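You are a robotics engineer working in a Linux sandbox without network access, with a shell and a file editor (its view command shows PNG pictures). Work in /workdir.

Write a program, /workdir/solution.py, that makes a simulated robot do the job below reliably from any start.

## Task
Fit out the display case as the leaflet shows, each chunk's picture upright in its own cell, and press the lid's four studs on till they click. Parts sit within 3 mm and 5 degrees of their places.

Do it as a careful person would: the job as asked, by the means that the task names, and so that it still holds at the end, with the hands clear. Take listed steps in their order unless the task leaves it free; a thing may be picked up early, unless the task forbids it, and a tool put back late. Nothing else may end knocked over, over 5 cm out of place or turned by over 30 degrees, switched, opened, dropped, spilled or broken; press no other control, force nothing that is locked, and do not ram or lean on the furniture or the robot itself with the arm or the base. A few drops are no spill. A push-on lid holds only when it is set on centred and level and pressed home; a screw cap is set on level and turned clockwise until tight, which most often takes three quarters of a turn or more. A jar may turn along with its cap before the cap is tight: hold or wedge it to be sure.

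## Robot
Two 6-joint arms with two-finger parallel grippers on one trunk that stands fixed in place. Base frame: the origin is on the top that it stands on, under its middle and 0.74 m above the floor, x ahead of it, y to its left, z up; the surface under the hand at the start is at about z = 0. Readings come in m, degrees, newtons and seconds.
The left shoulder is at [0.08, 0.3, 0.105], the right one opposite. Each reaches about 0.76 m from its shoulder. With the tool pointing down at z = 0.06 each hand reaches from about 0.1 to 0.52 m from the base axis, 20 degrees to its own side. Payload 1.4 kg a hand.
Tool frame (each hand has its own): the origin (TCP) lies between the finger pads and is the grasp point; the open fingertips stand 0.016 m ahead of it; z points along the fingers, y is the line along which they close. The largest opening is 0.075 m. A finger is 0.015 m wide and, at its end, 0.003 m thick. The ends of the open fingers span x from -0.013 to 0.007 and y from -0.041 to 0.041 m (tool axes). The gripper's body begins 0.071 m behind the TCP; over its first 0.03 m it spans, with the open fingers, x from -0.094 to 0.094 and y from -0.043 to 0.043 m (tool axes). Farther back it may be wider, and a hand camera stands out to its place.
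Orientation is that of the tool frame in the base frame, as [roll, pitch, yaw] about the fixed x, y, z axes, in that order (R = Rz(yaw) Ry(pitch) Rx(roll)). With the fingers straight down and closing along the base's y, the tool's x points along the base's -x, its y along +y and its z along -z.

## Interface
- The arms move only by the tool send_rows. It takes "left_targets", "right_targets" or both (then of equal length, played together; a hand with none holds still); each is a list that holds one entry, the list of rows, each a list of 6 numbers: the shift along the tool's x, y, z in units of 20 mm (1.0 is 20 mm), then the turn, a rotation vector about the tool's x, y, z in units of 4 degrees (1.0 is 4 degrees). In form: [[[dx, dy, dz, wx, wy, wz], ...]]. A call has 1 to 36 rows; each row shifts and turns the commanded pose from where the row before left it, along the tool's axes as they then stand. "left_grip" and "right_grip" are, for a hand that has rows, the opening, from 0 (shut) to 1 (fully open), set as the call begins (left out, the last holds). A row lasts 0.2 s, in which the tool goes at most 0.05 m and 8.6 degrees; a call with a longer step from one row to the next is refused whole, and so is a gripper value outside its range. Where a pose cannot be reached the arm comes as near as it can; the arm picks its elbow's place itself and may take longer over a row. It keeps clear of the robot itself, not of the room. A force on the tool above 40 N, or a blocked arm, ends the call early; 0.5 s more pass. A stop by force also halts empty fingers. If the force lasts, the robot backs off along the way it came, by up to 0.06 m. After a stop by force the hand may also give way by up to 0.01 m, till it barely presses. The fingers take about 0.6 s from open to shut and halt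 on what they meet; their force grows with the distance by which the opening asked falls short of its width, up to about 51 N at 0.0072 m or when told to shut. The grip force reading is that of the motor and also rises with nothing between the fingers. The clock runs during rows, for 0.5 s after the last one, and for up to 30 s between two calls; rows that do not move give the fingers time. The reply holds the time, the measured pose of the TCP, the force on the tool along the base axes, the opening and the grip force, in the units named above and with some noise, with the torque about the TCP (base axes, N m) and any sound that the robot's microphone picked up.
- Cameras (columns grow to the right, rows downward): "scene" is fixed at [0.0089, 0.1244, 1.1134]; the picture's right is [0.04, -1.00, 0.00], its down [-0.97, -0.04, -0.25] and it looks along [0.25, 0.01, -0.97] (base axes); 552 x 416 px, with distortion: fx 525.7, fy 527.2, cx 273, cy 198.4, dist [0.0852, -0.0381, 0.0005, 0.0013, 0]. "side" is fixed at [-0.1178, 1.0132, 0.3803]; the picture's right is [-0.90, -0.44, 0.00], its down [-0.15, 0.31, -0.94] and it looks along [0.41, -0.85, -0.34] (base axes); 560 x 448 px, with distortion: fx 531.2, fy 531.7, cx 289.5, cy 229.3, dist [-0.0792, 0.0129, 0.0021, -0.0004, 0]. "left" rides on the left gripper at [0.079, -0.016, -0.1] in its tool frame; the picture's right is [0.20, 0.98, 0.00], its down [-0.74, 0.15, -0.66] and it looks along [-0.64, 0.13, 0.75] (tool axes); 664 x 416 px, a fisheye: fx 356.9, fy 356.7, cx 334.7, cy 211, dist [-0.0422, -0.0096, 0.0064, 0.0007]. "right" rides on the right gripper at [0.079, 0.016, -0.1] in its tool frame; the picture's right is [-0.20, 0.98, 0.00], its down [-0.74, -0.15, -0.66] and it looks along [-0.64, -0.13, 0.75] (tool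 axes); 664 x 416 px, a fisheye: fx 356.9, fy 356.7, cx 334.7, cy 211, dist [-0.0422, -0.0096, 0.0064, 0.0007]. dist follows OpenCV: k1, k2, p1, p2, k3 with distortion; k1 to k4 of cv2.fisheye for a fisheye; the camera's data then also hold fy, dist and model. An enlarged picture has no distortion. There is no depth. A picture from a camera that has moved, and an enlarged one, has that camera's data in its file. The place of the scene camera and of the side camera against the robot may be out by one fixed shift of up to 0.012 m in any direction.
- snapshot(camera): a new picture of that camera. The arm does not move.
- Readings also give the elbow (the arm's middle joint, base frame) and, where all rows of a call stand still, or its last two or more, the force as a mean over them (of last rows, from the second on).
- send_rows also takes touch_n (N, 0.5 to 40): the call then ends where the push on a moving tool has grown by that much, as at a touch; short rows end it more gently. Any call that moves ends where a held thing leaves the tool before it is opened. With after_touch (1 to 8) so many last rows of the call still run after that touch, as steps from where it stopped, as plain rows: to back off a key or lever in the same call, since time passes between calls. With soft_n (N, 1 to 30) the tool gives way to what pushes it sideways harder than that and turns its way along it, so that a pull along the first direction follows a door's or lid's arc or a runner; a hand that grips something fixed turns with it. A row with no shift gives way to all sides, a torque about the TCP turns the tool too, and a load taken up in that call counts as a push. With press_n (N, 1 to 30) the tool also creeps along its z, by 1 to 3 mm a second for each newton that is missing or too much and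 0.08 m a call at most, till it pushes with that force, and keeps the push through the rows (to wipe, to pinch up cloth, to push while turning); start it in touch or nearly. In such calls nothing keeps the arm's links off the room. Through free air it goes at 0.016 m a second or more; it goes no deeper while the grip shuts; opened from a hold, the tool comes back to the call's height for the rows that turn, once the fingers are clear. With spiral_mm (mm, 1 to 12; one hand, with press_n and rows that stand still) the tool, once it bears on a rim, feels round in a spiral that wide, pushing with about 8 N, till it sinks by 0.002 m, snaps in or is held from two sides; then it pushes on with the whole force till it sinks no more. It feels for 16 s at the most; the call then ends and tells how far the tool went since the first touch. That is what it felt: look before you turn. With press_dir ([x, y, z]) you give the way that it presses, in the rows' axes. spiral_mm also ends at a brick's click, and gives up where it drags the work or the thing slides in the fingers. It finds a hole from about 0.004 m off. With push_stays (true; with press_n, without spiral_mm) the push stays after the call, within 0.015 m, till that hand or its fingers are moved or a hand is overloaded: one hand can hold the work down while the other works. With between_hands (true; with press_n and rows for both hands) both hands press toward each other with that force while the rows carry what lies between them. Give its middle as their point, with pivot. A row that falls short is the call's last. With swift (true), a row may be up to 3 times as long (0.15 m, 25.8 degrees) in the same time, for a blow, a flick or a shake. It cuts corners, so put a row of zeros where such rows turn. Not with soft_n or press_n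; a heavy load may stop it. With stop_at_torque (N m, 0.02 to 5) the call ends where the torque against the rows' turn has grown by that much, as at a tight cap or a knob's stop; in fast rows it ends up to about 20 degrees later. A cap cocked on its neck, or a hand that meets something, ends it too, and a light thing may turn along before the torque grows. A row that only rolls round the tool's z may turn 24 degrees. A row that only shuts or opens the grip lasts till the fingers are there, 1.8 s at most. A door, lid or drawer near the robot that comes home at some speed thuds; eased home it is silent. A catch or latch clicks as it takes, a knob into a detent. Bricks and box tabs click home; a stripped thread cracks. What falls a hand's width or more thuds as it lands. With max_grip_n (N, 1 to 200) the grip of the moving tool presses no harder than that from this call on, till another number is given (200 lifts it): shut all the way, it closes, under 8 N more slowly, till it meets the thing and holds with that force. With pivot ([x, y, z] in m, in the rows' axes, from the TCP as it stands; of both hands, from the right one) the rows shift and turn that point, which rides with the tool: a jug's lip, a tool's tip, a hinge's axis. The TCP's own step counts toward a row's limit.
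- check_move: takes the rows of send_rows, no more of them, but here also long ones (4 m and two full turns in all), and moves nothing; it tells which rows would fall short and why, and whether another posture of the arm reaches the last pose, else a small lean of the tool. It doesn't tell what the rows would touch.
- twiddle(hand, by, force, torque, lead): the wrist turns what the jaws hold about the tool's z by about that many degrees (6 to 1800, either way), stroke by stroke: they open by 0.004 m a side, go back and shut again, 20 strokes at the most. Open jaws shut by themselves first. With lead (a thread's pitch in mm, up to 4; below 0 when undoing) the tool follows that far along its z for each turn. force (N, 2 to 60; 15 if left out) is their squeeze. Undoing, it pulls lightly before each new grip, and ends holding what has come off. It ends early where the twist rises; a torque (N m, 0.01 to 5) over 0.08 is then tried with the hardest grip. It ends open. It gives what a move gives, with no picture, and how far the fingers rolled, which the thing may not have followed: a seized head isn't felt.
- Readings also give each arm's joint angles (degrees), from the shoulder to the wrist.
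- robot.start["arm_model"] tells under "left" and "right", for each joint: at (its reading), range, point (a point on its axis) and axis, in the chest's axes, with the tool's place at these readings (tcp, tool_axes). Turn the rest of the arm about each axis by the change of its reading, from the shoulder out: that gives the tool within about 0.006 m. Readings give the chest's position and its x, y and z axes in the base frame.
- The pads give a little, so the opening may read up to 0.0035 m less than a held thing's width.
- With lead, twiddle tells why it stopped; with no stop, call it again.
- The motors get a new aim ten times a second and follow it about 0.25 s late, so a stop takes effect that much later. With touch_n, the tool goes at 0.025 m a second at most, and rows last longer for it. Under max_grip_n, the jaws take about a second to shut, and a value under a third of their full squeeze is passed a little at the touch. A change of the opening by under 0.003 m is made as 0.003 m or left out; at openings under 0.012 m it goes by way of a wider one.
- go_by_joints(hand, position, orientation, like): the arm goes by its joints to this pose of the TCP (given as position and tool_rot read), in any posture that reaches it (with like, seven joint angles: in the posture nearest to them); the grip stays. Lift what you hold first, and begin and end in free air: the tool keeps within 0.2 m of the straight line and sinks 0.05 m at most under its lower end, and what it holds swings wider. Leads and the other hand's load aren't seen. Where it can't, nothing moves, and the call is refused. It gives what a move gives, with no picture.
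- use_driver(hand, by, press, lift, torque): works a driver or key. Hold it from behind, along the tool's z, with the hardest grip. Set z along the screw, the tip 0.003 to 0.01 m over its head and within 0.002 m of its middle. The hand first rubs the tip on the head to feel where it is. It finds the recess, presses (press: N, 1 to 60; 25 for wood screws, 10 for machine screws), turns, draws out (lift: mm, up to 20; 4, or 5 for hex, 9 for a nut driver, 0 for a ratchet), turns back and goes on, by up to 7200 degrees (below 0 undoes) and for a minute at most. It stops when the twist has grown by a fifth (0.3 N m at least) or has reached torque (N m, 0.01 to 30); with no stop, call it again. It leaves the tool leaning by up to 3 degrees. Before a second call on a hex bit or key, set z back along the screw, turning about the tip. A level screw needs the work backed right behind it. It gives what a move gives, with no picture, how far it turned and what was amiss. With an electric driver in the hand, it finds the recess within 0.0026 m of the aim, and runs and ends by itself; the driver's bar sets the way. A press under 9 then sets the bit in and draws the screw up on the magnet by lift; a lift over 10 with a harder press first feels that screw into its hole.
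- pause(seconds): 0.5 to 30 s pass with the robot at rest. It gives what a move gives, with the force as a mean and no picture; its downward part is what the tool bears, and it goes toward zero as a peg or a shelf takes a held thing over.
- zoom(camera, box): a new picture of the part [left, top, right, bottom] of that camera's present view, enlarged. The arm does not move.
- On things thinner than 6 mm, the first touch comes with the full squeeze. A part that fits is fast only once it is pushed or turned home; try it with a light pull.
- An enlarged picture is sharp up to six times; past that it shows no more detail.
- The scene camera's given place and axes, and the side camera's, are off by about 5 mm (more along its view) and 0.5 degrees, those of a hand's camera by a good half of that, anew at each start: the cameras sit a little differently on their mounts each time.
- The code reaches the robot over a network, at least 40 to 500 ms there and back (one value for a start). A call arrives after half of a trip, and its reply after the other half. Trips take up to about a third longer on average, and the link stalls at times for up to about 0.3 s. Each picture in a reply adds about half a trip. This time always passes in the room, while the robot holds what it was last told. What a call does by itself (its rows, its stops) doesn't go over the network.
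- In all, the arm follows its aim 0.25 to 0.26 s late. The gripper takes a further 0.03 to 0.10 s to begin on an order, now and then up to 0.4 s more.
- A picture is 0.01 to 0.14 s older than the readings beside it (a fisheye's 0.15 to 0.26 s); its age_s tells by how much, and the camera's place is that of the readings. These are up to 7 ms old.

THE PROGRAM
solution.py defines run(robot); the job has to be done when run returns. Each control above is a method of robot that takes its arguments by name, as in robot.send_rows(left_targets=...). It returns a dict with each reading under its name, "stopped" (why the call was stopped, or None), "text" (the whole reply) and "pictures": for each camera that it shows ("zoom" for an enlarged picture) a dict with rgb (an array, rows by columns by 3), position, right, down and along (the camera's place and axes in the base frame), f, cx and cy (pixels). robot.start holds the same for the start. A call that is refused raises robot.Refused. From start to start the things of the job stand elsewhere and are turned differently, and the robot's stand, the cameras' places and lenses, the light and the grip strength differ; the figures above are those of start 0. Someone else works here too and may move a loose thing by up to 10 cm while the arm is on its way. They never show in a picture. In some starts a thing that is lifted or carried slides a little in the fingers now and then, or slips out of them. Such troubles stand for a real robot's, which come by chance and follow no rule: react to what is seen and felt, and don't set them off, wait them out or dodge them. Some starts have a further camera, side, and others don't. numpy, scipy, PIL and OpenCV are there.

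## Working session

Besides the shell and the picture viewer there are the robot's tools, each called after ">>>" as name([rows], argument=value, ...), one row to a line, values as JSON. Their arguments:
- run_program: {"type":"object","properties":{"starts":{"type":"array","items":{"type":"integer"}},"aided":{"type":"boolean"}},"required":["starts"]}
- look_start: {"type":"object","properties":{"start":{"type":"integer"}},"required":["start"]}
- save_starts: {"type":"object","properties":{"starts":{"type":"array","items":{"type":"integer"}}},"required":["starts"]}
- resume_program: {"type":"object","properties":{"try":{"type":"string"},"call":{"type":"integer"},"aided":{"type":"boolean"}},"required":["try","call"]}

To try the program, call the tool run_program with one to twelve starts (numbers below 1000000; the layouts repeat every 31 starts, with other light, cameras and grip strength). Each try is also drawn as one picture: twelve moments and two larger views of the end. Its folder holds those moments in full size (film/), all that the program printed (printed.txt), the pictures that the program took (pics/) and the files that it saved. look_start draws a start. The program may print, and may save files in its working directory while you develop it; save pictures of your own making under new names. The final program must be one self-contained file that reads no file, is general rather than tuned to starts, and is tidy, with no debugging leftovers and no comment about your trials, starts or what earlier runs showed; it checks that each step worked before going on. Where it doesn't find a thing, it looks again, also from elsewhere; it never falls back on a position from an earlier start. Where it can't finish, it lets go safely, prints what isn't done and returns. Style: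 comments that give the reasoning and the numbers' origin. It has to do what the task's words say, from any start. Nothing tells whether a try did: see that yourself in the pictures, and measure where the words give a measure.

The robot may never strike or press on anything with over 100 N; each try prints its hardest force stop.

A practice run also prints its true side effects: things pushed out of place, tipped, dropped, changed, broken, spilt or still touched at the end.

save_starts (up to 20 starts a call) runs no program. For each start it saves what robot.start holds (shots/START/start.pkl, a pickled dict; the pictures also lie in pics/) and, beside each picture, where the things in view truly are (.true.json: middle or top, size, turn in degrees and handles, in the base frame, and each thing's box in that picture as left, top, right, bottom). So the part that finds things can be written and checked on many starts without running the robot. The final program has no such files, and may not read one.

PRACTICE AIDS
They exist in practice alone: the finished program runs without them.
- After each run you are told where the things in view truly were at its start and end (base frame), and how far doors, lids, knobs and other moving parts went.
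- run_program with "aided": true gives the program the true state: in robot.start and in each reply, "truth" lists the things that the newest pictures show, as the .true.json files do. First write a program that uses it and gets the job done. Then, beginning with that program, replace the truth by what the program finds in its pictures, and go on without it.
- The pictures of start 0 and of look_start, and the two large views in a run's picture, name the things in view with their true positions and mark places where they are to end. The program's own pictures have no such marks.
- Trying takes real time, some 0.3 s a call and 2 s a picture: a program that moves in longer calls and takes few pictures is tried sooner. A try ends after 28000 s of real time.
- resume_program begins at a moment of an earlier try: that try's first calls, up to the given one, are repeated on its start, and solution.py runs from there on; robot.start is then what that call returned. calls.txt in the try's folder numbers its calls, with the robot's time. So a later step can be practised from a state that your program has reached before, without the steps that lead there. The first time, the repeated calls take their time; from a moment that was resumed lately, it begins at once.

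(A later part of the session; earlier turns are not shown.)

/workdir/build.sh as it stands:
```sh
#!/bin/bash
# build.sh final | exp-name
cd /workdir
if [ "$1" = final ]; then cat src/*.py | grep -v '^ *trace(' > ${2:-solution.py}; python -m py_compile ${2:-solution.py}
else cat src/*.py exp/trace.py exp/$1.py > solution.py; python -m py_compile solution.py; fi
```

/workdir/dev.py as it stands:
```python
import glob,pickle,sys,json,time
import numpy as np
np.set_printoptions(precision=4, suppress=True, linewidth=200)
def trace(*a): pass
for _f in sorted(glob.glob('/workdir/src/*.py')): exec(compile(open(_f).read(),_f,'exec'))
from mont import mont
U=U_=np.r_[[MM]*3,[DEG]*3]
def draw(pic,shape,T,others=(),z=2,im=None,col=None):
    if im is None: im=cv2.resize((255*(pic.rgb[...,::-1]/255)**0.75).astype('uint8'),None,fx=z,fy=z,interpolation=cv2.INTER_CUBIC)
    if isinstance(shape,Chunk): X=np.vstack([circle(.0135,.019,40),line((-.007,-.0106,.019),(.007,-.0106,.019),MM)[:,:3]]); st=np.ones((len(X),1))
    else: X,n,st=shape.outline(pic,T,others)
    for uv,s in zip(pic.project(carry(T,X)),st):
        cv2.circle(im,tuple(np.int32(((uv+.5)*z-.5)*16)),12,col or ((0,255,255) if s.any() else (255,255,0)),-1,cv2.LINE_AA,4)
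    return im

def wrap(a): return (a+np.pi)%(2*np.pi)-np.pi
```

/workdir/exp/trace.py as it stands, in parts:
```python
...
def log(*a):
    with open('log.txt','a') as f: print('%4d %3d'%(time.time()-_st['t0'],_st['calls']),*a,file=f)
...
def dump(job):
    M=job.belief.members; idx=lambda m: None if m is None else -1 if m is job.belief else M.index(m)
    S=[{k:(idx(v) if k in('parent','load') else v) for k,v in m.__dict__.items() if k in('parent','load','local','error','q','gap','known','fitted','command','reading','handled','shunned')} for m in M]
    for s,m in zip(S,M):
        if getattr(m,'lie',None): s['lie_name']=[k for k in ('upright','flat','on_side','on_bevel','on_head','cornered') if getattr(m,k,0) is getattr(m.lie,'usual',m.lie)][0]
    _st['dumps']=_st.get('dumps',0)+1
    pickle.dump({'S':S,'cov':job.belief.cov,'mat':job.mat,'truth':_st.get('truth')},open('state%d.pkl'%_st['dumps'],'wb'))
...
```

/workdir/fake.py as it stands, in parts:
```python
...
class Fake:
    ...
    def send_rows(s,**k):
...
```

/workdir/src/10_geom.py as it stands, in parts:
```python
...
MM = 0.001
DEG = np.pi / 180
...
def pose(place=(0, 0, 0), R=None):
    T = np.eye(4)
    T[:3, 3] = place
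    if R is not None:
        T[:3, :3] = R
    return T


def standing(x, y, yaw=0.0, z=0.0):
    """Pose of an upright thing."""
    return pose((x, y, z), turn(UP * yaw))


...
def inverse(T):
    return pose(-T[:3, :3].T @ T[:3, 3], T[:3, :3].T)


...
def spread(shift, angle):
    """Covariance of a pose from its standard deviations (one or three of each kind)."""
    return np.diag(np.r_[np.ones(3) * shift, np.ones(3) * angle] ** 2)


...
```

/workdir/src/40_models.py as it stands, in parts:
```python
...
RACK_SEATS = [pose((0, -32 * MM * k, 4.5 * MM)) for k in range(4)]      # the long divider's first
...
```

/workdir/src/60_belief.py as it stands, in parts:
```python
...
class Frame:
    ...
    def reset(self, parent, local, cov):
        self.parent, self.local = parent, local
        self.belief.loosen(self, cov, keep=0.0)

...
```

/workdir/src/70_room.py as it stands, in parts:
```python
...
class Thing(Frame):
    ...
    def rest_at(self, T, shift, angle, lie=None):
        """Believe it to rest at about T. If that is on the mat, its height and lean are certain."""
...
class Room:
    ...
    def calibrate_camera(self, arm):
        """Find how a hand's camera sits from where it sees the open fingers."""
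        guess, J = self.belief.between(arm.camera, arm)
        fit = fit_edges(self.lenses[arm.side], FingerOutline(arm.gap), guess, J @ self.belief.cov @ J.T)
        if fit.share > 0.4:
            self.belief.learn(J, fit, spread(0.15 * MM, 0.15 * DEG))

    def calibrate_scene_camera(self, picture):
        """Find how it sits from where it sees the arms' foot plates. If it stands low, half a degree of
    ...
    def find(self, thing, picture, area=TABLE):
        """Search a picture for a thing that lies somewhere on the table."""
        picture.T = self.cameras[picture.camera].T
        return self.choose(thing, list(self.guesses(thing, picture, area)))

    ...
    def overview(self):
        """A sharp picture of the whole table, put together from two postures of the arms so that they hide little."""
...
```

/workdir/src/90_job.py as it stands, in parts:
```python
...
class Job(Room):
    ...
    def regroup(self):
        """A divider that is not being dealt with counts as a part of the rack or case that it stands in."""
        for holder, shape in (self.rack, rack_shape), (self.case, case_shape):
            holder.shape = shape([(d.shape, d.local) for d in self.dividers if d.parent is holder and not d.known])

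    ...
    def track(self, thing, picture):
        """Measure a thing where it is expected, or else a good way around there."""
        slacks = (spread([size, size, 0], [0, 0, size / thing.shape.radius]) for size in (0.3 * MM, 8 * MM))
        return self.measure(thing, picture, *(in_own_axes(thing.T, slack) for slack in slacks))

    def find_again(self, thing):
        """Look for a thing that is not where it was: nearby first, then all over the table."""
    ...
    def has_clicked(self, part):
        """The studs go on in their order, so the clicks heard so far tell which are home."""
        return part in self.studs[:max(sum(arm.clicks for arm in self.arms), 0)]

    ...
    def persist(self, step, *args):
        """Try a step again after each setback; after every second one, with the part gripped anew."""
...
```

View /workdir/v/a.png

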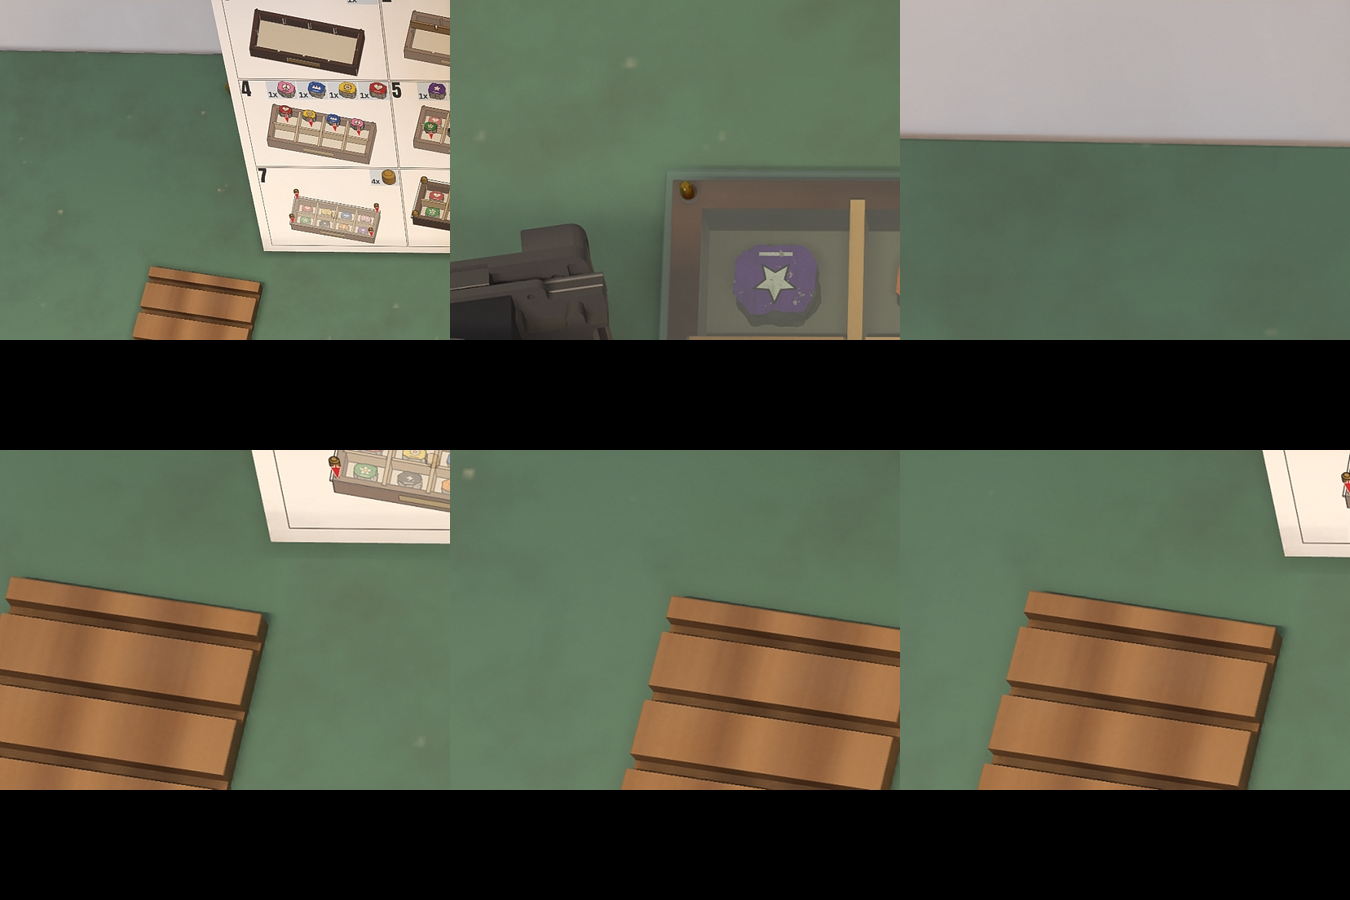

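```bash
cd /workdir; grep -n "def doubt" -A22 src/70_room.py; cat src/80_parts.py; sed -n 940,960p runs/071_start173/log.txt | cut -c1-220
```

```text
222:    def doubt(self, thing, fit, picture):
223-        """The error that a fit has however good it looks. Blur and my sizes misplace an edge a little,
224-        which in a small thing makes a large error of distance and tilt."""
225-        eye = inverse(fit.T)[:3, 3] - thing.shape.middle
226-        share = 0.001 + (0.05 * MM + thing.shape.smear * length(eye) / picture.focal[0]) / thing.shape.high[0]
227-        return spread(0.1 * MM, share * np.array([2, 2, 0.5])) + np.pad(np.outer(eye, eye) * share ** 2, (0, 3))
228-
229-    def measure(self, thing, picture, *slacks):
230-        """Refine a thing's pose from a picture; False if it is not seen. It may have moved by the first slack or,
231-        if that gives no good fit, by the next; the arm may then also be further off than was thought."""
232-        camera, tried = self.cameras[picture.camera], []
233-        _, J = self.belief.between(camera, thing)
234-        arms = [arm for arm in self.arms if (arm is camera.parent) != (arm is self.hand_of(thing))]
235-        astray = sum(J[:, arm.span][:, :6] @ J[:, arm.span][:, :6].T for arm in arms)
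236-        for k, slack in enumerate(slacks):
237-            fit = self.fit(thing, picture, 2 * J @ self.belief.cov @ J.T + slack + astray * ((0.2 + 0.6 * k) * DEG) ** 2)
238-            needed = max(tried[0][2].count if tried else 0, 1)      # a wider fit must not win by hiding its edges
239-            tried.append((fit.share * min(fit.count / needed, fit.count >= thing.least / 2) - 0.07 * k, k, fit))
240-            if max(tried)[0] > thing.enough + thing.surplus:
241-                break
242-        share, k, fit = max(tried)
243-        if share < thing.enough - thing.leeway or not thing.shows_colour(picture, picture.T @ fit.T):
244-            return False
# ---------------------------------------------------------------- the parts and the ways to hold them

HALF_TURN = standing(0, 0, np.pi)
BOTH_WAYS = [(0, 0), (180, 0)]


def grip_set(yaws, tilts, tip_height, contact=(-0.5, 10.5), offsets=(0,)):
    """Tool poses over the spot where a part lies, and a cost for each; yaws are (degrees, cost) pairs. The hand only ever
    tilts about the line along which it closes, so the pads stay upright. The pads' point contact (x, z in mm) lies over
    the part's middle, or by an offset nearer the camera; the fingers' lowest corner is at tip_height."""
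    grips, costs = [], []
    for (yaw, cost), tilt, offset in itertools.product(yaws, tilts, offsets):
        R = about(1, np.pi - tilt * DEG)
        lowest = min((R @ [x, 0, 15.5])[2] for x in (FINGER_EDGE, -5.5))
        place = np.array([-offset - (R @ [contact[0], 0, contact[1]])[0], 0, tip_height - lowest]) * MM
        grips.append(standing(0, 0, yaw * DEG) @ pose(place, R))
        costs.append(cost + (tilt / 22) ** 2 + abs(abs(offset) - abs(offsets[0])) / 50)
    return np.array(grips), np.array(costs)


def taking_over(held, grips):
    """The cost of each of these grips, on a part that the other hand holds with the grip held, for being near that hand."""
    balls = hand_balls("left", 0.03)
    points = balls[:, :3] @ grips[:, :3, :3].transpose(0, 2, 1) + grips[:, None, :3, 3]
    room = (hand_shape(0.044).clearance(held, points) - balls[:, 3]).min(1)
    return np.where(room > 8 * MM, 2 * np.maximum(1 - room / 0.03, 0), np.inf)


class Lie:
    """A way in which a part may lie: turned by R and showing this shape. grips are tool poses in the part's frame,
    width is the range of what the fingers then close on, and opening what they come with."""

    def __init__(self, shape, width, opening, grips, costs, R=np.eye(3)):
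        self.shape, self.width, self.opening, self.costs, self.T = shape, width, opening, costs, shape.resting(R)
        self.grips = inverse(self.T) @ grips


class Tipped(Lie):
    """A round part on its side (90 degrees), on its bevel (135) or on its head (180)."""

    def __init__(self, shape, angle, width, opening):
        R, yaws = about(1, angle * DEG), [(yaw, 0) for yaw in range(0, 360, 30 if angle == 180 else 180)]
        tip_height = carry(shape.resting(R), shape.middle)[2] / MM - 6.2
        super().__init__(shape, width, opening, *grip_set(yaws, range(-35, 56, 5), tip_height, (1, 12.5)), R)

    def every_way(self, spot):
        return [(spot @ standing(0, 0, yaw * DEG) @ self.T, self, 15 * DEG) for yaw in range(0, 360, 45)]

    def rolled(self, grip):
        """The hand can tilt over by 75 degrees without meeting the table; let go so, the part topples on to its next face."""
        ways = [self.shape.resting(self.T[:3, :3] @ turn(angle * DEG * grip[:3, 1])) for angle in (-75, 75)]
        return min(ways, key=lambda T: 2 * lean_of(T) - lean_of(T @ grip))

    def can_roll(self, grip):
        T = self.rolled(grip) @ grip
        return -36 < np.arctan2(-T[2, 0], -T[2, 2]) / DEG < 51


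class Cornered(Lie):
    """A round part in a tight or far spot, from which a hand that may come from any side, and also lean sideways,
    can lift it into the open."""

    def __init__(self, usual, width, opening):
        plain, costs = grip_set([(yaw, 0) for yaw in range(0, 360, 15)], range(-35, 56, 5), 1.5, (-1, 11))
        leans = np.array([0, -10, 10, -18, 18, -25, 25]) * DEG      # any more, and the upper finger misses a stud
        grips = [pose((opening / 2 + 3 * MM) * abs(np.sin(lean)) * UP, turn(np.cross(grip[:3, 1], UP) * lean)) @ grip
                 for lean in leans for grip in plain]
        costs = np.add.outer((leans / (15 * DEG)) ** 2, costs / 2).ravel()
        super().__init__(usual.shape, width, opening, np.array(grips), costs, usual.T[:3, :3])
        self.usual = usual


class Part(Thing):
    """A thing to be fitted. seats are its allowed poses on its site, the case or a pin; depth is how far it goes straight
    down into them. gives tells how far closing fingers may shift it (mm) and turn it about each axis (degrees)."""

    symmetric, gives, tolerance = True, (1.0, 0.7, 0.7, 1.0), np.array([6, 6, 9]) * MM
    weight = 0.7        # newtons, as a hand feels it

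    def __init__(self, name, site, seat):
        super().__init__(site.belief, name, self.upright.shape)
        self.site, self.seat, self.lie, self.fitted = site, seat, self.upright, False

    @property
    def seats(self):
        return [self.seat, self.seat @ HALF_TURN][:1 + self.symmetric]

    @property
    def fitting_costs(self):
        """The cost of fitting it with each of its grips."""
        return self.upright.costs / 2

    def homes(self):
        return [self.site.T @ self.seat] * self.handled

    def ways_to_take(self):
        """Each time a lie, an opening and a cost. Where there is little room, the fingers may come barely open."""
        return [(self.lie, self.lie.opening, 0), (self.lie, self.lie.width[1] + MM, 3)]

    def settle_in(self, planned):
        """Closing fingers draw a part to their middle and may turn it a little."""
        self.local = shifted(self.local, [0, -carry(self.local, self.shape.middle)[1], 0])
        self.loosen(self.gives[0] * MM, np.array(self.gives[1:]) * DEG)

    def correct(self, change):
        turns = not isinstance(self.shape, Turned)      # a round part's turn is mine to choose
        super().correct(change * [1, 1, 1, 1, 1, turns])


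def divider_lies(shape, tip_height, offset, flat_shape, flat_offsets):
    """A divider is held by its faces. When it lies flat it can only be taken by its edges, beside its notches."""
    by_faces = grip_set(BOTH_WAYS, range(-30, 36, 5), tip_height, offsets=[offset])
    by_edges = grip_set(BOTH_WAYS, range(-20, 21, 10), 0.6, (0.7, 13), np.outer(flat_offsets, [1, -1]).ravel())
    return Lie(shape, (3 * MM, 8 * MM), 0.02, *by_faces), Lie(flat_shape, (0.025, 0.031), 0.044, *by_edges, about(0, np.pi / 2))


class Divider(Part):
    depth, enough, pitch, vague, yaws = 0.036, 0.45, 3 * MM, 2, np.arange(0, 180, 3) * DEG

    def __init__(self, name, case, seat, rack, groove):
        super().__init__(name, case, seat)
        self.rack, self.groove, self.reach = rack, groove, self.shape.high[0] + 0.015
        self.reset(rack, groove, spread([1.0 * MM, 0.3 * MM, 0.3 * MM], [1.0 * DEG, 0.1 * DEG, 0.2 * DEG]))

    def homes(self):
        return super().homes() + [self.rack.T @ self.groove]

    def slats(self, picture, area, half_width, level):
        stencil = functools.partial(slat_stencil, self.shape.high[0] / MM, half_width)
        return sweep(picture, stencil, level, self.reach, self.pitch, self.yaws, area)

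    def guesses(self, picture, area):
        return self.slats(picture, area, 4, DIVIDER_HEIGHT)

    def fallen_spots(self, picture, area):
        return self.slats(picture, area, 13, 6 * MM)

    def lies_at(self, spot):
        return [(spot @ way @ self.flat.T, self.flat, 2 * DEG) for way in (np.eye(4), HALF_TURN)]

    def settle_in(self, planned):
        super().settle_in(planned)
        if self.lie is self.upright:        # its faces lie on the pads
            self.assume(self.parent, planned, [0.1, 0.3 * MM, 0.1], [0.5 * DEG, 1.0, 0.3 * DEG])
        else:
            self.loosen(0, [4 * DEG, DEG, DEG])


class LongDivider(Divider):
    surplus = 0.4       # with its ends out of view, it fits fairly well a notch's width further along
    # Held between the middle notch and the next.
    upright, flat = divider_lies(LONG_DIVIDER, 12, -18, LONG_FLAT, (22, 48, 92, 120))


class ShortDivider(Divider):
    # Held off its middle, so that the fingers end up beside the long divider.
    upright, flat = divider_lies(SHORT_DIVIDER, 14, 27, SHORT_FLAT, (30, 15, 52))


class RoundPart(Part):
    def ways_to_take(self):
        if isinstance(self.lie, Cornered):
            self.lie = self.lie.usual
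        opening = self.any_width[1] + 3.5 * MM if self.lie is self.upright else self.lie.opening
        return super().ways_to_take() + [(Cornered(self.lie, self.any_width, opening), opening, 3.5)]

    def fallen_spots(self, picture, area):
        return Thing.guesses(self, picture, area)

    def lies_at(self, spot):
        return [(spot, self.upright, 1.0), (spot @ self.on_head.T, self.on_head, 1.0), *self.on_side.every_way(spot)]


class ChunkPart(RoundPart):
    stencil, level, reach, pitch, enough, symmetric = staticmethod(chunk_stencil), 0.01, 0.027, 3 * MM, 0.45, False
    depth, gives, tolerance = 0.036, (1.5, 1.5, 1.5, 7.0), np.array([1.5, 1.5, 5]) * MM
    on_side, on_head = (Tipped(LUMP, angle, (0.025, 0.039), 0.054) for angle in (90, 180))
    any_width = 0.018, 0.042
    favour = 1.0        # if its picture shows, that settles it

    def __init__(self, colour, case, seat):
        # Its flattest sides are those above and below the picture.
        grips = grip_set(BOTH_WAYS + [(90, 0.5), (270, 0.5)], range(-30, 51, 5), 4, (-2.5, 8))
        self.upright = Lie(Chunk(colour), (0.025, 0.039), 0.052, *grips)
        super().__init__(f"{colour} chunk", case, seat)

    def guesses(self, picture, area):
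        return [standing(*picture.on_level(uv, CHUNK_HEIGHT)[:2], yaw)
                for _, colour, uv, yaw in chunks_in(picture, *area.ravel()) if colour == self.upright.shape.colour]

    def fallen_spots(self, picture, area):
        """Among other things it is no lump on the mat, but its picture may show."""
        near = inverse(picture.T) @ standing(*self.T[:2, 3])
        T, _ = self.upright.shape.search(picture, near, 0.13, np.arange(0, 360, 12) * DEG)
        return [picture.T @ T] + super().fallen_spots(picture, area)

    def confirm(self, picture):
        """On its side, its outline is the same either way round; the end that faces the camera is painted or not."""
        if self.lie is self.on_side:
            near_end = CHUNK_HEIGHT * ((inverse(self.T) @ picture.T)[2, 3] > CHUNK_HEIGHT / 2)
            tints = tint(picture.sample(picture.pixel(carry(self.T, level_grid(8, MM, near_end)))))
            if (length(tints.std((0, 1))) > 0.18) != (near_end > 0):
                self.rest_at(self.T @ pose(CHUNK_HEIGHT * UP, about(0, np.pi)), 3 * MM, 5 * DEG)


def shows_brass(picture, T, shape):
    tints = tint(picture.sample(picture.pixel(carry(T, shape.spread_points(0.6, 4 * MM)))))
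    return brass_like(tints, reddest=0.65).mean() > 0.2         # from close by, its shaded side looks redder


class LidPart(Part):
    stencil, level, reach, pitch, enough, depth = staticmethod(brass_stencil), 0.0135, 0.024, 2 * MM, 0.4, 0.03
    least, weight = 60, 2.7
    upright = Lie(LID, (0.017, 0.024), 0.04, *grip_set([(yaw, 0) for yaw in range(0, 360, 30)], range(-10, 41, 5), 7))
    fitting_costs = 2 * upright.costs       # seen from a hand that tilts much, it mirrors the room and hides the case

    def guesses(self, picture, area):
        for knob in super().guesses(picture, area):
            yaw, haze = lid_yaw(picture, knob[:3, 3])
            if haze > 0.2:
                yield knob @ standing(0, 0, yaw)

    fallen_spots = guesses

    def lies_at(self, spot):
        return [(spot, self.upright, 3 * DEG)]

    def shows_colour(self, picture, T):
        """Much of its outline also fits the bare case, or the lid itself shifted along a side; the knob does not."""
        return shows_brass(picture, T, LID.knob)


class Stud(RoundPart):
    stencil, level, reach, pitch, enough, depth = staticmethod(brass_stencil), 0.008, 0.024, 2 * MM, 0.45, 0.02
    upright = Lie(STUD, (0.012, 0.018), 0.032, *grip_set([(yaw, 0) for yaw in range(0, 360, 15)], range(-30, 56, 5), 4))
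    on_side, on_bevel, on_head = (Tipped(STUD, angle, (0.012, 0.018), 0.032) for angle in (90, 135, 180))
    any_width = 0.012, 0.022
    # Unless the wrist is right over the stud, a push winds up its soft joints, and at the click they kick the case.
    fitting_costs = upright.costs / 2 + (((upright.grips @ [-0.0445, 0, -0.2, 1])[:, :2] / 0.04) ** 2).sum(1)

    @property
    def seats(self):
        return [self.seat @ standing(0, 0, yaw * DEG) for yaw in range(0, 360, 15)]

    def lies_at(self, spot):
        return super().lies_at(spot) + self.on_bevel.every_way(spot)

    def shows_colour(self, picture, T):
        return shows_brass(picture, T, STUD)

    def could_be(self, picture, T, share, others):
        """So small an outline also fits many a corner of other things, but a stud stands by itself."""
        alone = all(shape.clearance(place, carry(T, STUD.middle[None]))[0] > 0.012 for shape, place in others)
        return self.handled or (alone and (picture.camera == "scene" or share > 0.75))


 980 505   fit#346 stud 3 left 1 share 0.83 n 57 d [ 2.24  0.07 -1.25 -0.58  0.61 -1.07] sd [0.67 0.22 0.89 1.26 1.5  5.29]
 980 505 LEFT stud 3 [ 0.2 -0.3  0.5 -0.6  0.6  0.1] max 0.6 TRUE [-0.1 -0.5  8.5] yaw -73 tilt 0
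 980 505 plan stud 4 at [ 0.64  0.51 -0.  ] taking 6.47 direct 6.47 left tilt 54 None
 983 506   send l 23 {'left_grip': 0.34} [576.4 540.3  77.6] F [0.03, 0.19, 0.51] gap 0.0257 
 984 507   fit#347 stud 4 left 1 share 0.99 n 71 d [ 2.92 -0.81 -4.8   0.04  0.38 -2.29] sd [ 1.22  0.21  0.49  0.41  0.27 10.35]
 985 508   send l 7 {} [620.1 523.   42.9] F [-2.02, -1.02, 0.28] gap 0.0257 
 985 509   fit#348 stud 4 left 1 share 0.96 n 69 d [ 4.39 -1.02 -2.54  0.07  0.08  2.3 ] sd [0.86 0.11 0.24 0.39 0.29 9.79]
 986 510   fit#349 stud 4 left 1 share 0.97 n 86 d [ 2.45 -0.06 -0.81  0.13  0.03 -3.37] sd [0.45 0.06 0.12 0.3  0.24 4.19]
 987 511   send l 7 {} [641.2 518.4  25.9] F [-2.28, -1.4, -0.02] gap 0.0257 
 988 512   send l 4 {} [640.4 517.6  23.6] F [-0.87, 0.93, 2.36] gap 0.0254 
 988 512 at grasp [-0.65  0.04  1.51 -0.04  0.22  0.05]
 989 513   send l 5 {'left_grip': 0.0} [641.2 517.6  25.3] F [0.96, 0.89, 1.07] gap 0.0145 
 991 514   send l 10 {} [579.8 539.9  70.4] F [2.62, 2.01, 0.02] gap 0.0145 
 996 515   send l 11 {} [374.5 411.4  79.6] F [-0.48, -0.18, 0.54] gap 0.0145 
 997 516   fit#350 stud 4 left 1 share 0.85 n 43 d [ 5.11  0.39 -0.03 -0.93 -1.66  1.23] sd [0.97 0.13 0.2  0.82 0.92 5.37]
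 997 516 in hand stud 4 [  11.46    3.05   20.96   13.2  -127.5    28.09]
1000 517   send l 14 {} [424.9 391.8  25.4] F [-0.12, 0.18, 0.51] gap 0.0145 
1001 518   send l 7 {'press_n': 2} [426.9 392.4  22.6] F [-0.67, 0.0, 2.69] gap 0.0142 
1002 519   send l 5 {'left_grip': 0.34} [426.6 392.3  21.4] F [-0.55, -0.12, 0.84] gap 0.0254 
1004 520   send l 10 {} [377.6 411.   75.2] F [0.59, -0.23, -1.21] gap 0.0254 
1006 521   send l 23 {} [-103.3  494.3  173.2] F [0.38, 0.41, -0.06] gap 0.0254 
```

```bash
cd /workdir; cat st.py; ls exp; cat exp/e15.py; cat exp/trace.py | head -120
```

```text
# restore(run, n) -> job at setback n
from dev import *
import dev
class R: Refused=KeyError
def restore(run,n):
    d=pickle.load(open(f'runs/{run}/state{n}.pkl','rb')); r=R(); r.start=pickle.load(open(f'runs/{run}/over.pkl','rb'))['start']
    job=Job(r); M=job.belief.members
    for m,s in zip(M,d['S']):
        for k,v in s.items(): setattr(m,k,(None if v is None else job.belief if v==-1 else M[v]) if k in('parent','load') else v)
        if 'lie_name' in s: m.lie=getattr(m,s['lie_name']); m.shape=m.lie.shape
    job.belief.cov,job.mat,job.truth=d['cov'],d['mat'],d['truth']; job.regroup(); job.front_known=True
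    return job
def dry(job):
    np.set_printoptions(precision=3,suppress=True,linewidth=200)
    for a in job.arms:
        def fol(path,step=0,gap=None,free=True,a=a):
            print('follow',a.side,len(path),(path[-1]/DEG).round()); a.q=path[-1]-a.misreading(path[-1])
        a.follow=fol; a.allows=lambda *x:True
    return job.arms
base.py
e1.py
e10.py
e11.py
e12.py
e13.py
e14.py
e15.py
e16.py
e17.py
e18.py
e2.py
e3.py
e4.py
e5.py
e6.py
e7.py
e8.py
e9.py
raw.py
rs.py
trace.py
# lid cycles
import traceback
_close=Job.close_case
def close_case(self):
    for v in range(4):
        log('CYCLE',v)
        self.persist(self.lift_lid); _close(self)
        if time.time()-_st['t0']>2700: break
Job.close_case=close_case
LIMIT=4500
import traceback
_run=run
def verdict(robot):
    T=robot.snapshot(camera='scene').get('truth') or []
    c=[t for t in T if t['name'].startswith('disp')]
    if not c: return log('END no case in view')
    C=standing(*c[0]['centre'][:2],c[0]['yaw']*DEG); out=[]
    for k,col in enumerate(CHUNKS):
        for t in T:
            if t['name'].startswith(col):
                d=carry(inverse(C),np.array(t['centre']))[:2]-[(k%4-1.5)*CELL_PITCH,(0.5-k//4)*ROW_PITCH]
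                out.append('%s %.1f/%d'%(col[:2],length(d)/MM,(t['yaw']-c[0]['yaw']+180)%360-180))
    log('END',*out)
def run(robot):
    try: _run(robot); verdict(robot); log('DONE')
    except Exception: log(traceback.format_exc())
import pickle, time, os
LIMIT=3300
np.set_printoptions(precision=2, suppress=True, linewidth=250)
U_=np.r_[[MM]*3,[DEG]*3]
_st={'n':0,'t0':time.time(),'calls':0,'pics':[]}
def log(*a):
    with open('log.txt','a') as f: print('%4d %3d'%(time.time()-_st['t0'],_st['calls']),*a,file=f)
def trace(kind,*a):
    if time.time()-_st['t0']>LIMIT: raise TimeoutError('too long')
    if kind=='reply':
        a[0].reply=a[1]; P=_st.setdefault('P',{}); N={}; z=lambda t:(t['centre'][0]+1j*t['centre'][1])*1000
        for t in a[1].get('truth') or []:
            k=t['name'][:3]
            if k=='dis': _st['c']=t
            c=_st.get('c',t); r=(z(t)-z(c))*np.exp(-1j*np.radians(c['yaw']))
            if k=='sho': k+='%+d'%round(r.real/68)
            if k=='pre': k='st'+'-+'[int(r.real>0)]+'-+'[int(r.imag>0)]
            if abs(r.real)<150 and abs(r.imag)<75 and t['centre'][2] in((.048,) if k[:2] in('st','cl') else (.017,.018,.022,.024)): N[k]=np.array(t['centre'][:2])/MM
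            else: P.pop(k,0)
        D={k:(v-P[k]).round().astype(int).tolist() for k,v in N.items() if k in P and np.abs(v-P[k]).max()>0.5}; P.update(N)
        if 'red' in P and sum(np.abs(v).sum() for v in D.values())>3 and len(D)>2: log('JOLT',str(D).replace("'","").replace(', ',',').replace(': ',''))
    elif kind=='send':
        side,n,opt,r=a; _st['calls']+=1; _st['truth']=r.get('truth',_st.get('truth'))
        extra=[l for l in r['text'].split('\n') if not l.startswith(('left_','right_','clock','chest','left joints','right joints'))]
        log('  send',side[0],n,{k:(round(v,2) if isinstance(v,float) else v) for k,v in opt.items() if k!='press_dir'},np.array(r[side+'_position'])/MM,'F',r.get(side+'_mean force',r[side+'_contact_force']),'gap',r[side+'_finger_gap'],r['stopped'] or '',*extra)
    elif kind=='overview':
        job,m=a; d=dict(m.__dict__); d['rgb']=np.clip(m.rgb,0,255).astype('uint8')
        pickle.dump({'start':job.robot.start,'q':[x.q for x in job.arms],'mos':d,'mat':job.mat},open('over.pkl','wb'))
    elif kind=='setback':
        dump(a[1])
        import traceback; log('SETBACK#%d'%_st['dumps'],a[0],'@',' '.join(f.name for f in traceback.extract_tb(__import__('sys').exc_info()[2])[1:]))
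    elif kind=='left':
        job,part,seat=a; t=''
        c=tr('disp'); key=part.name[:5] if part not in job.studs+[job.lid] else 'press' if part in job.studs else 'clear'
        key='red' if key.startswith('red') else key
        if c and tr(key):
            C=standing(*c[0][0][:2],c[0][1]*DEG)@inverse(job.case.T)@part.site.T@seat; b=min(tr(key),key=lambda x:length(x[0]-C[:3,3]))
            t='TRUE %s yaw %.0f tilt %s'%((carry(inverse(C),b[0])/MM).round(1),(b[1]-yaw_of(C)/DEG+90)%180-90,b[2])
        log('LEFT',part.name,(as_six(inverse(seat)@inverse(part.site.T)@part.T)/U_).round(1),'max %.1f'%(np.abs(job.off_seat(part,seat)).max()/MM),t)
    elif kind=='found':
        job,t=a
        if t.handled: log('FOUND',t.name,[k for k in ('upright','flat','on_side','on_bevel','on_head','cornered') if getattr(t,k,0) is getattr(t.lie,'usual',t.lie)],carry(t.T,t.shape.middle)/MM,'z',t.T[:3,2],'x',t.T[:3,0],'TRUE',sorted(tr(t.name[:3] if t not in job.studs else 'press'),key=lambda x:length(x[0]-t.T[:3,3]))[:1])
    elif kind=='measured':
        job,thing,cam,fit,doubt=a; arm=cam.parent
        if arm in job.arms:
            with open('meas.pkl','ab') as f: pickle.dump(dict(n=_st['n'],name=thing.name,side=arm.side,q=arm.q,load=arm.load and arm.load.name,held=job.hand_of(thing) is arm,parent=getattr(thing.parent,'name',None),G=fit.T,info=fit.information,pull=fit.pull,guess=inverse(cam.T)@thing.T,doubt=doubt,T=thing.T,cam=cam.local,err=arm.error.copy(),truth=_st.get('truth'),share=fit.share,F=arm.reply[arm.side+'_contact_force']),f)
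    elif kind=='picture':
        _st['calls']+=1; a[0].n=len(_st['pics']); _st['pics'].append(0)
    elif kind=='fit':
        thing,pics,guess,cov,fit,others=a; _st['n']+=1
        log('  fit#%d'%_st['n'],thing.name,pics[0].camera,len(pics),'share %.2f n %d'%(fit.share,fit.count),'d',as_six(inverse(guess)@fit.T)/U_,'sd',np.sqrt(np.diag(fit.cov))/U_)
        ims=[]
        for pic in pics:
            im=np.ascontiguousarray((255*(np.clip(pic.rgb[...,::-1],0,255)/255)**0.75).astype('uint8'))
            for T,col in ((guess,(0,0,255)),(fit.T,(0,255,255))):
                if isinstance(thing.shape,Chunk): X=np.vstack([circle(.0135,.019,30),line((-.007,-.0106,.019),(.007,-.0106,.019),2*MM)[:,:3]])
                else: X=thing.shape.outline(pic,T,others)[0] if T is fit.T else thing.shape.corners
                for uv in pic.project(carry(T,X)): cv2.circle(im,tuple(np.int32(np.clip(uv,-1e4,1e4)*16)),9,col,-1,cv2.LINE_AA,4)
            if pic.width>700:
                c=np.clip(pic.project(fit.T[:3,3]).astype(int)-[300,220],0,[pic.width-600,pic.height-440]); im=im[c[1]:c[1]+440,c[0]:c[0]+600]
            ims.append(cv2.imencode('.jpg',im,[1,88])[1])
        with open('fits.pkl','ab') as f: pickle.dump((_st['n'],thing.name,ims,[getattr(p,'n',0) if p.width<700 else -1 for p in pics],guess,fit.T,cov,[({k:getattr(getattr(s,'knob',s),k) for k in ('faces','materials','middle','radius')} if s is not LID else None,T) for s,T in others if length(carry(T,s.middle)-fit.T[:3,3])<s.radius+thing.shape.radius+.15],fit.share),f)
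    else: log(kind,*a)
def dump(job):
    M=job.belief.members; idx=lambda m: None if m is None else -1 if m is job.belief else M.index(m)
    S=[{k:(idx(v) if k in('parent','load') else v) for k,v in m.__dict__.items() if k in('parent','load','local','error','q','gap','known','fitted','command','reading','handled','shunned')} for m in M]
    for s,m in zip(S,M):
        if getattr(m,'lie',None): s['lie_name']=[k for k in ('upright','flat','on_side','on_bevel','on_head','cornered') if getattr(m,k,0) is getattr(m.lie,'usual',m.lie)][0]
    _st['dumps']=_st.get('dumps',0)+1
    pickle.dump({'S':S,'cov':job.belief.cov,'mat':job.mat,'truth':_st.get('truth')},open('state%d.pkl'%_st['dumps'],'wb'))
def tr(name): return [(t['centre'],t['yaw'],t['tilt']) for t in _st['truth'] or [] if t['name'].startswith(name)]
```

```bash
cd /workdir; cat exp/rs.py; echo ----; cat exp/raw.py; echo ----; cat exp/e9.py; echo ----; cat src/65_arm.py
```

```text
# raw resume with scene pictures
import pickle
np.set_printoptions(precision=1, suppress=True, linewidth=250)
class Probe:
    def __init__(s,robot,side='left'):
        s.robot=robot; s.arm=Arm(robot,side,Belief()); r=robot.snapshot(camera='scene'); T=r['truth']; P=Picture(r['pictures']['scene'],'scene')
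        c=[t for t in T if t['name'].startswith('disp')][0]; s.C=standing(*c['centre'][:2],c['yaw']*DEG)
        uv=P.pixel(carry(s.C,np.array(PINS))); s.box=[int(v) for v in np.r_[uv.min(0)-14,uv.max(0)+14]]; s.out=[]; s.P={}; s.look('start')
    def look(s,tag):
        r=s.robot.zoom(camera='scene',box=s.box); s.out.append((tag,r['pictures']['zoom'],s.C)); pickle.dump(s.out,open('out.pkl','wb'))
        N={t['name'][:3]:np.r_[np.array(t['centre'])/MM,t['yaw']] for t in r['truth'] if 'chunk' in t['name'] or t['name'][:3] in('dis','cle')}
        D={k:(v-s.P[k]).round().astype(int).tolist() for k,v in N.items() if k in s.P and np.abs(v-s.P[k]).max()>0.5}; s.P.update(N)
        if tag=='start': D={k:N[k].round().astype(int).tolist() for k in('dis','cle')}
        a=s.arm; print(tag,a.reading[:3,3]/MM,'F',a.felt[:3],'M',(a.felt[3:]*100).round().astype(int),'clk',a.clicks,str(D).replace("'","").replace(', ',','))
def trace(*a): pass
def press(a,f,n=7,**k): a.send([a.command]*n,press_n=f,press_dir=(a.reading[:3,:3].T@-UP).tolist(),**k)
----
import numpy as np
from scipy.spatial.transform import Rotation as Rot
CH='red yellow blue pink green black orange purple'.split()
def truth(robot):
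    T=robot.snapshot(camera='scene')['truth']+robot.snapshot(camera='left')['truth']
    c=[t for t in T if t['name'].startswith('disp')][0]; R=Rot.from_euler('z',c['yaw'],degrees=True).as_matrix()
    D={t['name'].split()[0]:np.array(t['centre'])*1000 for t in T}
    return 'case',np.array(c['centre'])*1000,c['yaw'],c['tilt'],'chunks',[D[k][:2].round().astype(int).tolist() for k in ('red','pink','green','purple') if k in D]
def run(robot):
    r=robot.start
    def show(t,r,tr=True): print(t,np.round(np.array(r['left_position'])*1000,1),r['left_tool_rot'],r['left_contact_force'],r['left_ft_torque'],r['left_finger_gap'],r.get('heard') or '',(r.get('stopped') or '')[:60],r['clock'],*(truth(robot) if tr else ()))
    show('start',r)
    R=Rot.from_euler('xyz',r['left_tool_rot'],degrees=True).as_matrix()
    d=list(R.T@[0,0,-1]); still=[[[0]*6]*7]
    def press(f,n=7,tr=True,**k): r=robot.send_rows(left_targets=[[[0]*6]*n],press_n=f,press_dir=d,**k); show(f,r,tr); return r
----
# forced slips of dividers
import traceback
_send=Arm.send; _rng=np.random.default_rng(int(time.time()*1000)%100000); _arm={'left':0}
def send(self,commands,gap=None,**o):
    if _arm['left']>0 and self.load and self.load.lie is self.load.upright and gap is None and not o:
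        if len(commands)>=_arm['left']:
            k=_arm['left']; _arm['left']=0
            _send(self,commands[:k]); log('DROP',self.load.name,self.T[:3,3])
            _send(self,commands[k:k+3] or [self.command]*3,self.gap+0.007); _send(self,[self.command]*4,0.0); self.command=self.reading
            return 'dropped'
        _arm['left']-=len(commands)
    return _send(self,commands,gap,**o)
Arm.send=send
def run(robot):
    try:
        job=Job(robot); job.persist(job.survey); job.persist(job.find_front)
        for part in PARTS(job):
            _arm['left']=int(_rng.integers(4,30))
            job.persist(job.install,part)
        log('DONE')
    except Exception: log(traceback.format_exc())
PARTS=lambda job: job.dividers
----
# ---------------------------------------------------------------- moving an arm

CARRY_HEIGHT = 0.105        # of the tool: a held part then passes 2 cm or more over the case and its lid


class Setback(Exception):
    """A step did not go as planned."""


def over(T, rise):
    """Where the tool waits before it goes to T: straight up by rise, then back along its own axis."""
    back = np.maximum(CARRY_HEIGHT - T[..., 2, 3] - rise, 0.015)
    result = T.copy()
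    result[..., :3, 3] += rise * UP - back[..., None] * T[..., :3, 2]
    return result


class Arm:
    """Takes true poses and sends the commands that lead there. The true joint angles are the read
    ones plus a fixed offset, a sag in step with the joint's load, and the gears' play."""

    OFFSET_SD = np.array([1.2, 1.2, 1.2, 1.5, 2.0, 2.0]) * DEG
    SAG, SAG_SD = np.array([0, 0.04, 0.3, 0.6, 0.5, 0]) * DEG, np.array([0, 0.08, 0.15, 0.3, 0.4, 0]) * DEG   # per N m
    PLAY_SD = np.array([0.12, 0.05, 0.06, 0.12, 0.16, 0.13]) * DEG
    STIFFNESS = np.repeat([330, 20], 3)         # N m per radian: how hard the drives pull toward their commands
    ROW = np.repeat([0.02, 4 * DEG], 3)         # the units of send_rows

    def __init__(self, robot, side, belief):
        self.robot, self.side, self.belief = robot, side, belief
        self.error = np.array([np.zeros(6), self.SAG, np.zeros(6)])
        belief.admit(self, np.diag(np.r_[self.OFFSET_SD, self.SAG_SD, self.PLAY_SD] ** 2))
        self.camera = Frame(belief, self, MOUNTS[side], spread([1.5 * MM, 1.5 * MM, 4 * MM], 0.35 * DEG))
        self.q, self.load, self.clicks, self.shunned = None, None, 0, []
        self.take(robot.start)
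        self.command = self.reading

    def take(self, reply):
        roll, pitch, yaw = np.array(reply[self.side + "_tool_rot"]) * DEG
        self.reading = pose(reply[self.side + "_position"], about(2, yaw) @ about(1, pitch) @ about(0, roll))
        self.felt = np.r_[reply[self.side + "_contact_force"], reply[self.side + "_ft_torque"]]
        self.gap, self.bearing = reply[self.side + "_finger_gap"], self.felt[2]
        trace("reply", self, reply)
        heard = str(reply.get("heard"))
        self.clicks += heard.count("snap") + heard.count("click") - heard.count("pop")      # a stud pops as it comes off
        q = joints_for(self.side, self.reading, beyond=1.0)
        if self.q is not None:      # a joint that moves by more than its play may come to rest anywhere in it
            moved = np.abs(q - self.q)
            keep = np.exp(-0.02 - moved / (0.5 * DEG))
            self.error[2] *= keep
            drift = (0.08 * DEG) ** 2 * moved
            self.belief.loosen(self, np.diag(np.r_[drift, np.zeros(6), (1 - keep ** 2) * self.PLAY_SD ** 2]),
                               np.r_[np.ones(12), keep])
        self.q = q

    def has_lost_load(self):
        return self.load is not None and self.gap < self.load.lie.width[0] - 2 * MM

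    def loosen(self, angle):
        self.belief.loosen(self, np.diag(np.r_[np.full(6, angle ** 2), np.zeros(12)]))

    def loads(self, q):
        """Gravity's torque on each joint, less that of a middling posture; the masses are rough guesses."""
        near = q + np.vstack([np.zeros(6), 1e-5 * np.eye(6)])
        height = skeleton(self.side, near)[..., 2] @ [0.65, 1.1, 0.9, 0.4]
        height += tool_pose(self.side, near)[:, 2] @ [-0.0445, 0, -0.09, 1]
        return 9.81 * (height[0] - height[1:]) / 1e-5 - [0, 7.4, 5.6, 0, 0, 0]

    def misreading(self, q):
        return self.error[0] + self.error[1] * self.loads(q) + self.error[2]

    @property
    def joints(self):
        return self.q + self.misreading(self.q)

    @property
    def T(self):
        return tool_pose(self.side, self.joints)

    def locate(self):
        q = self.joints
        T = tool_pose(self.side, q)
        each = (levers(self.side, q) @ adjoint(pose(R=T[:3, :3]))).T
        J = np.zeros((6, len(self.belief.cov)))
        J[:, self.span] = np.c_[each, each * self.loads(self.q), each]
        return T, J

    def correct(self, change):
        self.error += change.reshape(3, 6)

    def strain(self, T):
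        """How near to its limits the arm is at these poses; infinite where it cannot get there."""
        q = joints_for(self.side, T) - self.error[0]
        spare = np.minimum(q - LOWEST, HIGHEST - q).min(-1)
        slack = (UPPER_ARM + FOREARM) * (1 - np.cos((q[..., 2] - FOREARM_BEND) / 2))
        cost = (np.maximum([1.2 - spare / (9 * DEG), 3 - spare / DEG, 2 - slack / 0.016], 0) ** 2).sum(0)
        for posture in self.shunned:
            cost = cost + 6 * np.exp(-np.abs(q + self.error[0] - posture).max(-1) / (5 * DEG))
        return np.where((spare > 0) & (slack > 3 * MM), cost, np.inf)

    def allows(self, *poses):
        """Ask if the robot would go to those of these poses that lie near its own body, from which it keeps
        further than I do. Shun any that it would not."""
        for T in poses:
            if min(length(T[:2, 3] - place[:2]) for place in [*BASES.values(), 0 * UP]) > 0.19:
                continue
            q = joints_for(self.side, T)
            row = as_six(inverse(self.command) @ self.commands_for([q])[0]) / self.ROW
            if "no clear posture" in self.robot.check_move(**{self.side + "_targets": [[row.tolist()]]})["text"]:
                trace("refused", self.side, q / DEG)
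                self.shunned.append(q)
                return False
        return True

    def solids(self, q=None):
        """The arm as (shape, pose) pairs, to tell what it hides and what it stands in the way of."""
        q = self.joints if q is None else q
        cube = block((-1, 1), (-1, 1), (-1, 1)) @ about(2, -q[0])
        lumps = [centre + cube * radius for centre, radius in zip(*limb_balls(self.side, q))]
        limbs = [[BASES[self.side] + 0.04 * cube, lumps[3]], lumps[4:8], lumps[7:]]
        return [(Shape([(np.vstack(limb), HIDING) for limb in limbs]), np.eye(4)),
                (hand_shape(round(self.gap, 3)), tool_pose(self.side, q))]

    def send(self, commands, gap=None, **options):
        """Run through these commanded poses, one row each. Tells why the robot stopped early, if it did."""
        if gap is not None:
            options[self.side + "_grip"] = float(np.clip(gap / WIDEST, 0, 1))
        for first in range(0, len(commands), 36):
            poses = [self.command, *commands[first:first + 36]]
            rows = [(as_six(inverse(A) @ B) / self.ROW).tolist() for A, B in zip(poses, poses[1:])]
            reply = self.robot.send_rows(**{self.side + "_targets": [rows]}, **options)
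            self.take(reply)
            self.command = poses[-1]
            trace("send", self.side, len(rows), options, reply)
            if reply["stopped"] or "press_n" in options:
                self.command = self.reading
                return reply["stopped"]
        return None

    def commands_for(self, path):
        return tool_pose(self.side, np.array([q - self.misreading(q) for q in path]))

    def commands_near(self, poses):
        """Commands for true poses close by, which keep the strain that the joints are under now."""
        here, *commands = self.commands_for(joints_for(self.side, np.array([self.T, *poses]), beyond=1.0))
        return [advanced(T, apart(here, self.command)) for T in commands]

    def commands_along(self, path, step, rest=2):
        """Rows along a fine path of true joint angles, easing in and out, with some still rows at the end."""
        poses = self.commands_for(path)
        lag = apart(poses[0], self.command)
        changes = np.array([apart(A, B) for A, B in zip(poses, poses[1:])])
        effort = np.maximum(np.linalg.norm(changes[:, :3], axis=1) / step, np.linalg.norm(changes[:, 3:], axis=1) / (7 * DEG))
        effort = np.r_[0, np.cumsum(effort + 1e-9)]
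        count = int(effort[-1] + 2.0)
        pace = np.minimum(np.minimum(np.arange(count) + 1, count - np.arange(count)), 2.5)
        commands = []
        for done in np.cumsum(pace) / pace.sum():
            at = np.interp(done * effort[-1], effort, np.arange(len(poses)))
            k = min(int(at), len(changes) - 1)
            commands.append(advanced(poses[k], (at - k) * changes[k] + (1 - done) * lag))
        return commands + commands[-1:] * rest

    def straight(self, *goals):
        """Joint angles along straight lines of the tool through these poses."""
        corners = [self.T, *goals]
        poses = [advanced(A, share * apart(A, B)) for A, B in zip(corners, goals) for share in np.linspace(0, 1, 6)]
        if np.isnan(joints_for(self.side, goals[-1])).any():
            raise Setback("out of reach")
        return joints_for(self.side, np.array(poses), beyond=1.0)

    def follow(self, path, step=0.04, gap=None, free=True):
        """Go along a path that should meet nothing; free: it ends touching nothing, too."""
        stopped = self.send(self.commands_along(path, step), gap)
        short = length(apart(self.reading, self.command)[:3])
        if free or short > 0.02:
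            self.command = self.reading         # from here on, steps count from where the arm came to rest
        if stopped or short > 0.02:
            self.shunned.append(path[-1])
            raise Setback(f"the {self.side} arm was held up")

    def move(self, *goals, step=0.015, gap=None, free=True):
        self.follow(self.straight(*goals), step, gap, free)

    def withdraw(self, rise):
        """Go straight up and then back along the tool; near the arm's limits, a little inward or outward too."""
        inward = unit((BASES[self.side] - self.T[:3, 3]) * [1, 1, 0])
        aside = np.array([0, 0.015, -0.015, 0.03, -0.03, 0.05])
        goals = np.array([shifted(over(self.T, rise), far * inward) for far in aside])
        self.move(shifted(self.T, rise * UP), goals[np.argmin(self.strain(goals) + 300 * np.abs(aside))], step=0.012)

    def settle(self, goal, gap=None):
        """Go to a nearby pose exactly. Friction leaves a joint up to a third of a degree off its
        command; a shiver that dies away brings it to the middle of that band."""
        commands = self.commands_along(self.straight(goal), 0.015, rest=0)
        q = joints_for(self.side, commands[-1])
        swing = np.linspace(0.6, 0.1, 10) * (-1) ** np.arange(10) * DEG
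        shiver = tool_pose(self.side, q + np.outer(swing, [1, 0.7, -1, 1, 1, 1]))
        if self.send(commands + list(shiver) + commands[-1:] * 2, gap):
            raise Setback(f"the {self.side} arm was held up")
        self.command = self.reading

    def lean_on(self, point, force):
        """Make the push on this point that hard and straight down, by winding each joint up by just the torque it lacks.
        The joints differ so much in stiffness that a command straight down would also push sideways."""
        wanted = force * np.r_[UP, np.cross(point - self.T[:3, 3], UP)]
        lacking = levers(self.side, self.joints) @ wanted - levers(self.side, self.q) @ self.felt
        shares = [0.15, 0.4, 0.7, 0.9, 1, 1, 1]
        q = joints_for(self.side, self.command, beyond=1.0) - np.outer(shares, lacking / self.STIFFNESS)
        self.send(list(tool_pose(self.side, q)))

    def ease_off(self):
        """A firm push winds the soft joints up, so that the hand would spring aside as it lets go and jolt
        the light case. At a stop by touch, the robot takes that strain off them."""
        self.send(self.commands_near([shifted(self.T, -k * MM * UP) for k in range(1, 13)]), touch_n=0.5)

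    def grip(self, gap):
        for _ in range(3):      # a stop by force halts the fingers where they are, as if they held something
            if not self.send([self.command] * 5, gap):
                break
```

```bash
cd /workdir; cat > exp/e19.py <<'E'
# resume: only the last stud is left
import traceback
class Proxy:
    def __init__(s,r): s.r=r
    def __getattr__(s,k): return getattr(s.r,k)
def run(real):
    try:
        robot=Proxy(real); z=[[[0]*6]*6]
        start=dict(real.send_rows(left_targets=z,right_targets=z,left_grip=1.0,right_grip=1.0))
        start['pictures']={c:real.snapshot(camera=c)['pictures'][c] for c in ('scene','left','right')}; robot.start=start
        job=Job(robot); job.calibrate_scene_camera(job.lenses['scene'])
        for arm in job.arms: job.calibrate_camera(arm)
        for d in job.dividers: d.reset(job.case,d.seat,spread(.3*MM,.2*DEG)); d.fitted=True
        job.regroup(); pic=job.overview()
        job.case.rest_at(standing(.336,.168,91*DEG),5*MM,2*DEG); job.case.known=True
        for p in job.chunks+[job.lid]+job.studs[:3]: p.reset(p.site,p.seat,spread(.5*MM,.3*DEG)); p.fitted=p.known=p.handled=True
        job.arms[0].clicks=3
        log(job.track(job.case,pic),job.find(job.leaflet,pic))
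        job.rack.rest_at(standing(.483,.53,-98*DEG)@inverse(RACK_SEATS[0])@pose([0,0,RACK_SEATS[0][2,3]]),5*MM,2*DEG); job.rack.known=True; log(job.track(job.rack,pic))
        s=job.studs[3]; s.rest_at(standing(.645,.51),.02,1.0); s.handled=True
        job.find_again(s); dump(job)
        if GO: job.persist(job.install,s)
        log('DONE',job.has_clicked(s))
    except Exception: log(traceback.format_exc())
GO=False
E
./build.sh e19
```

```text
(no output)
```

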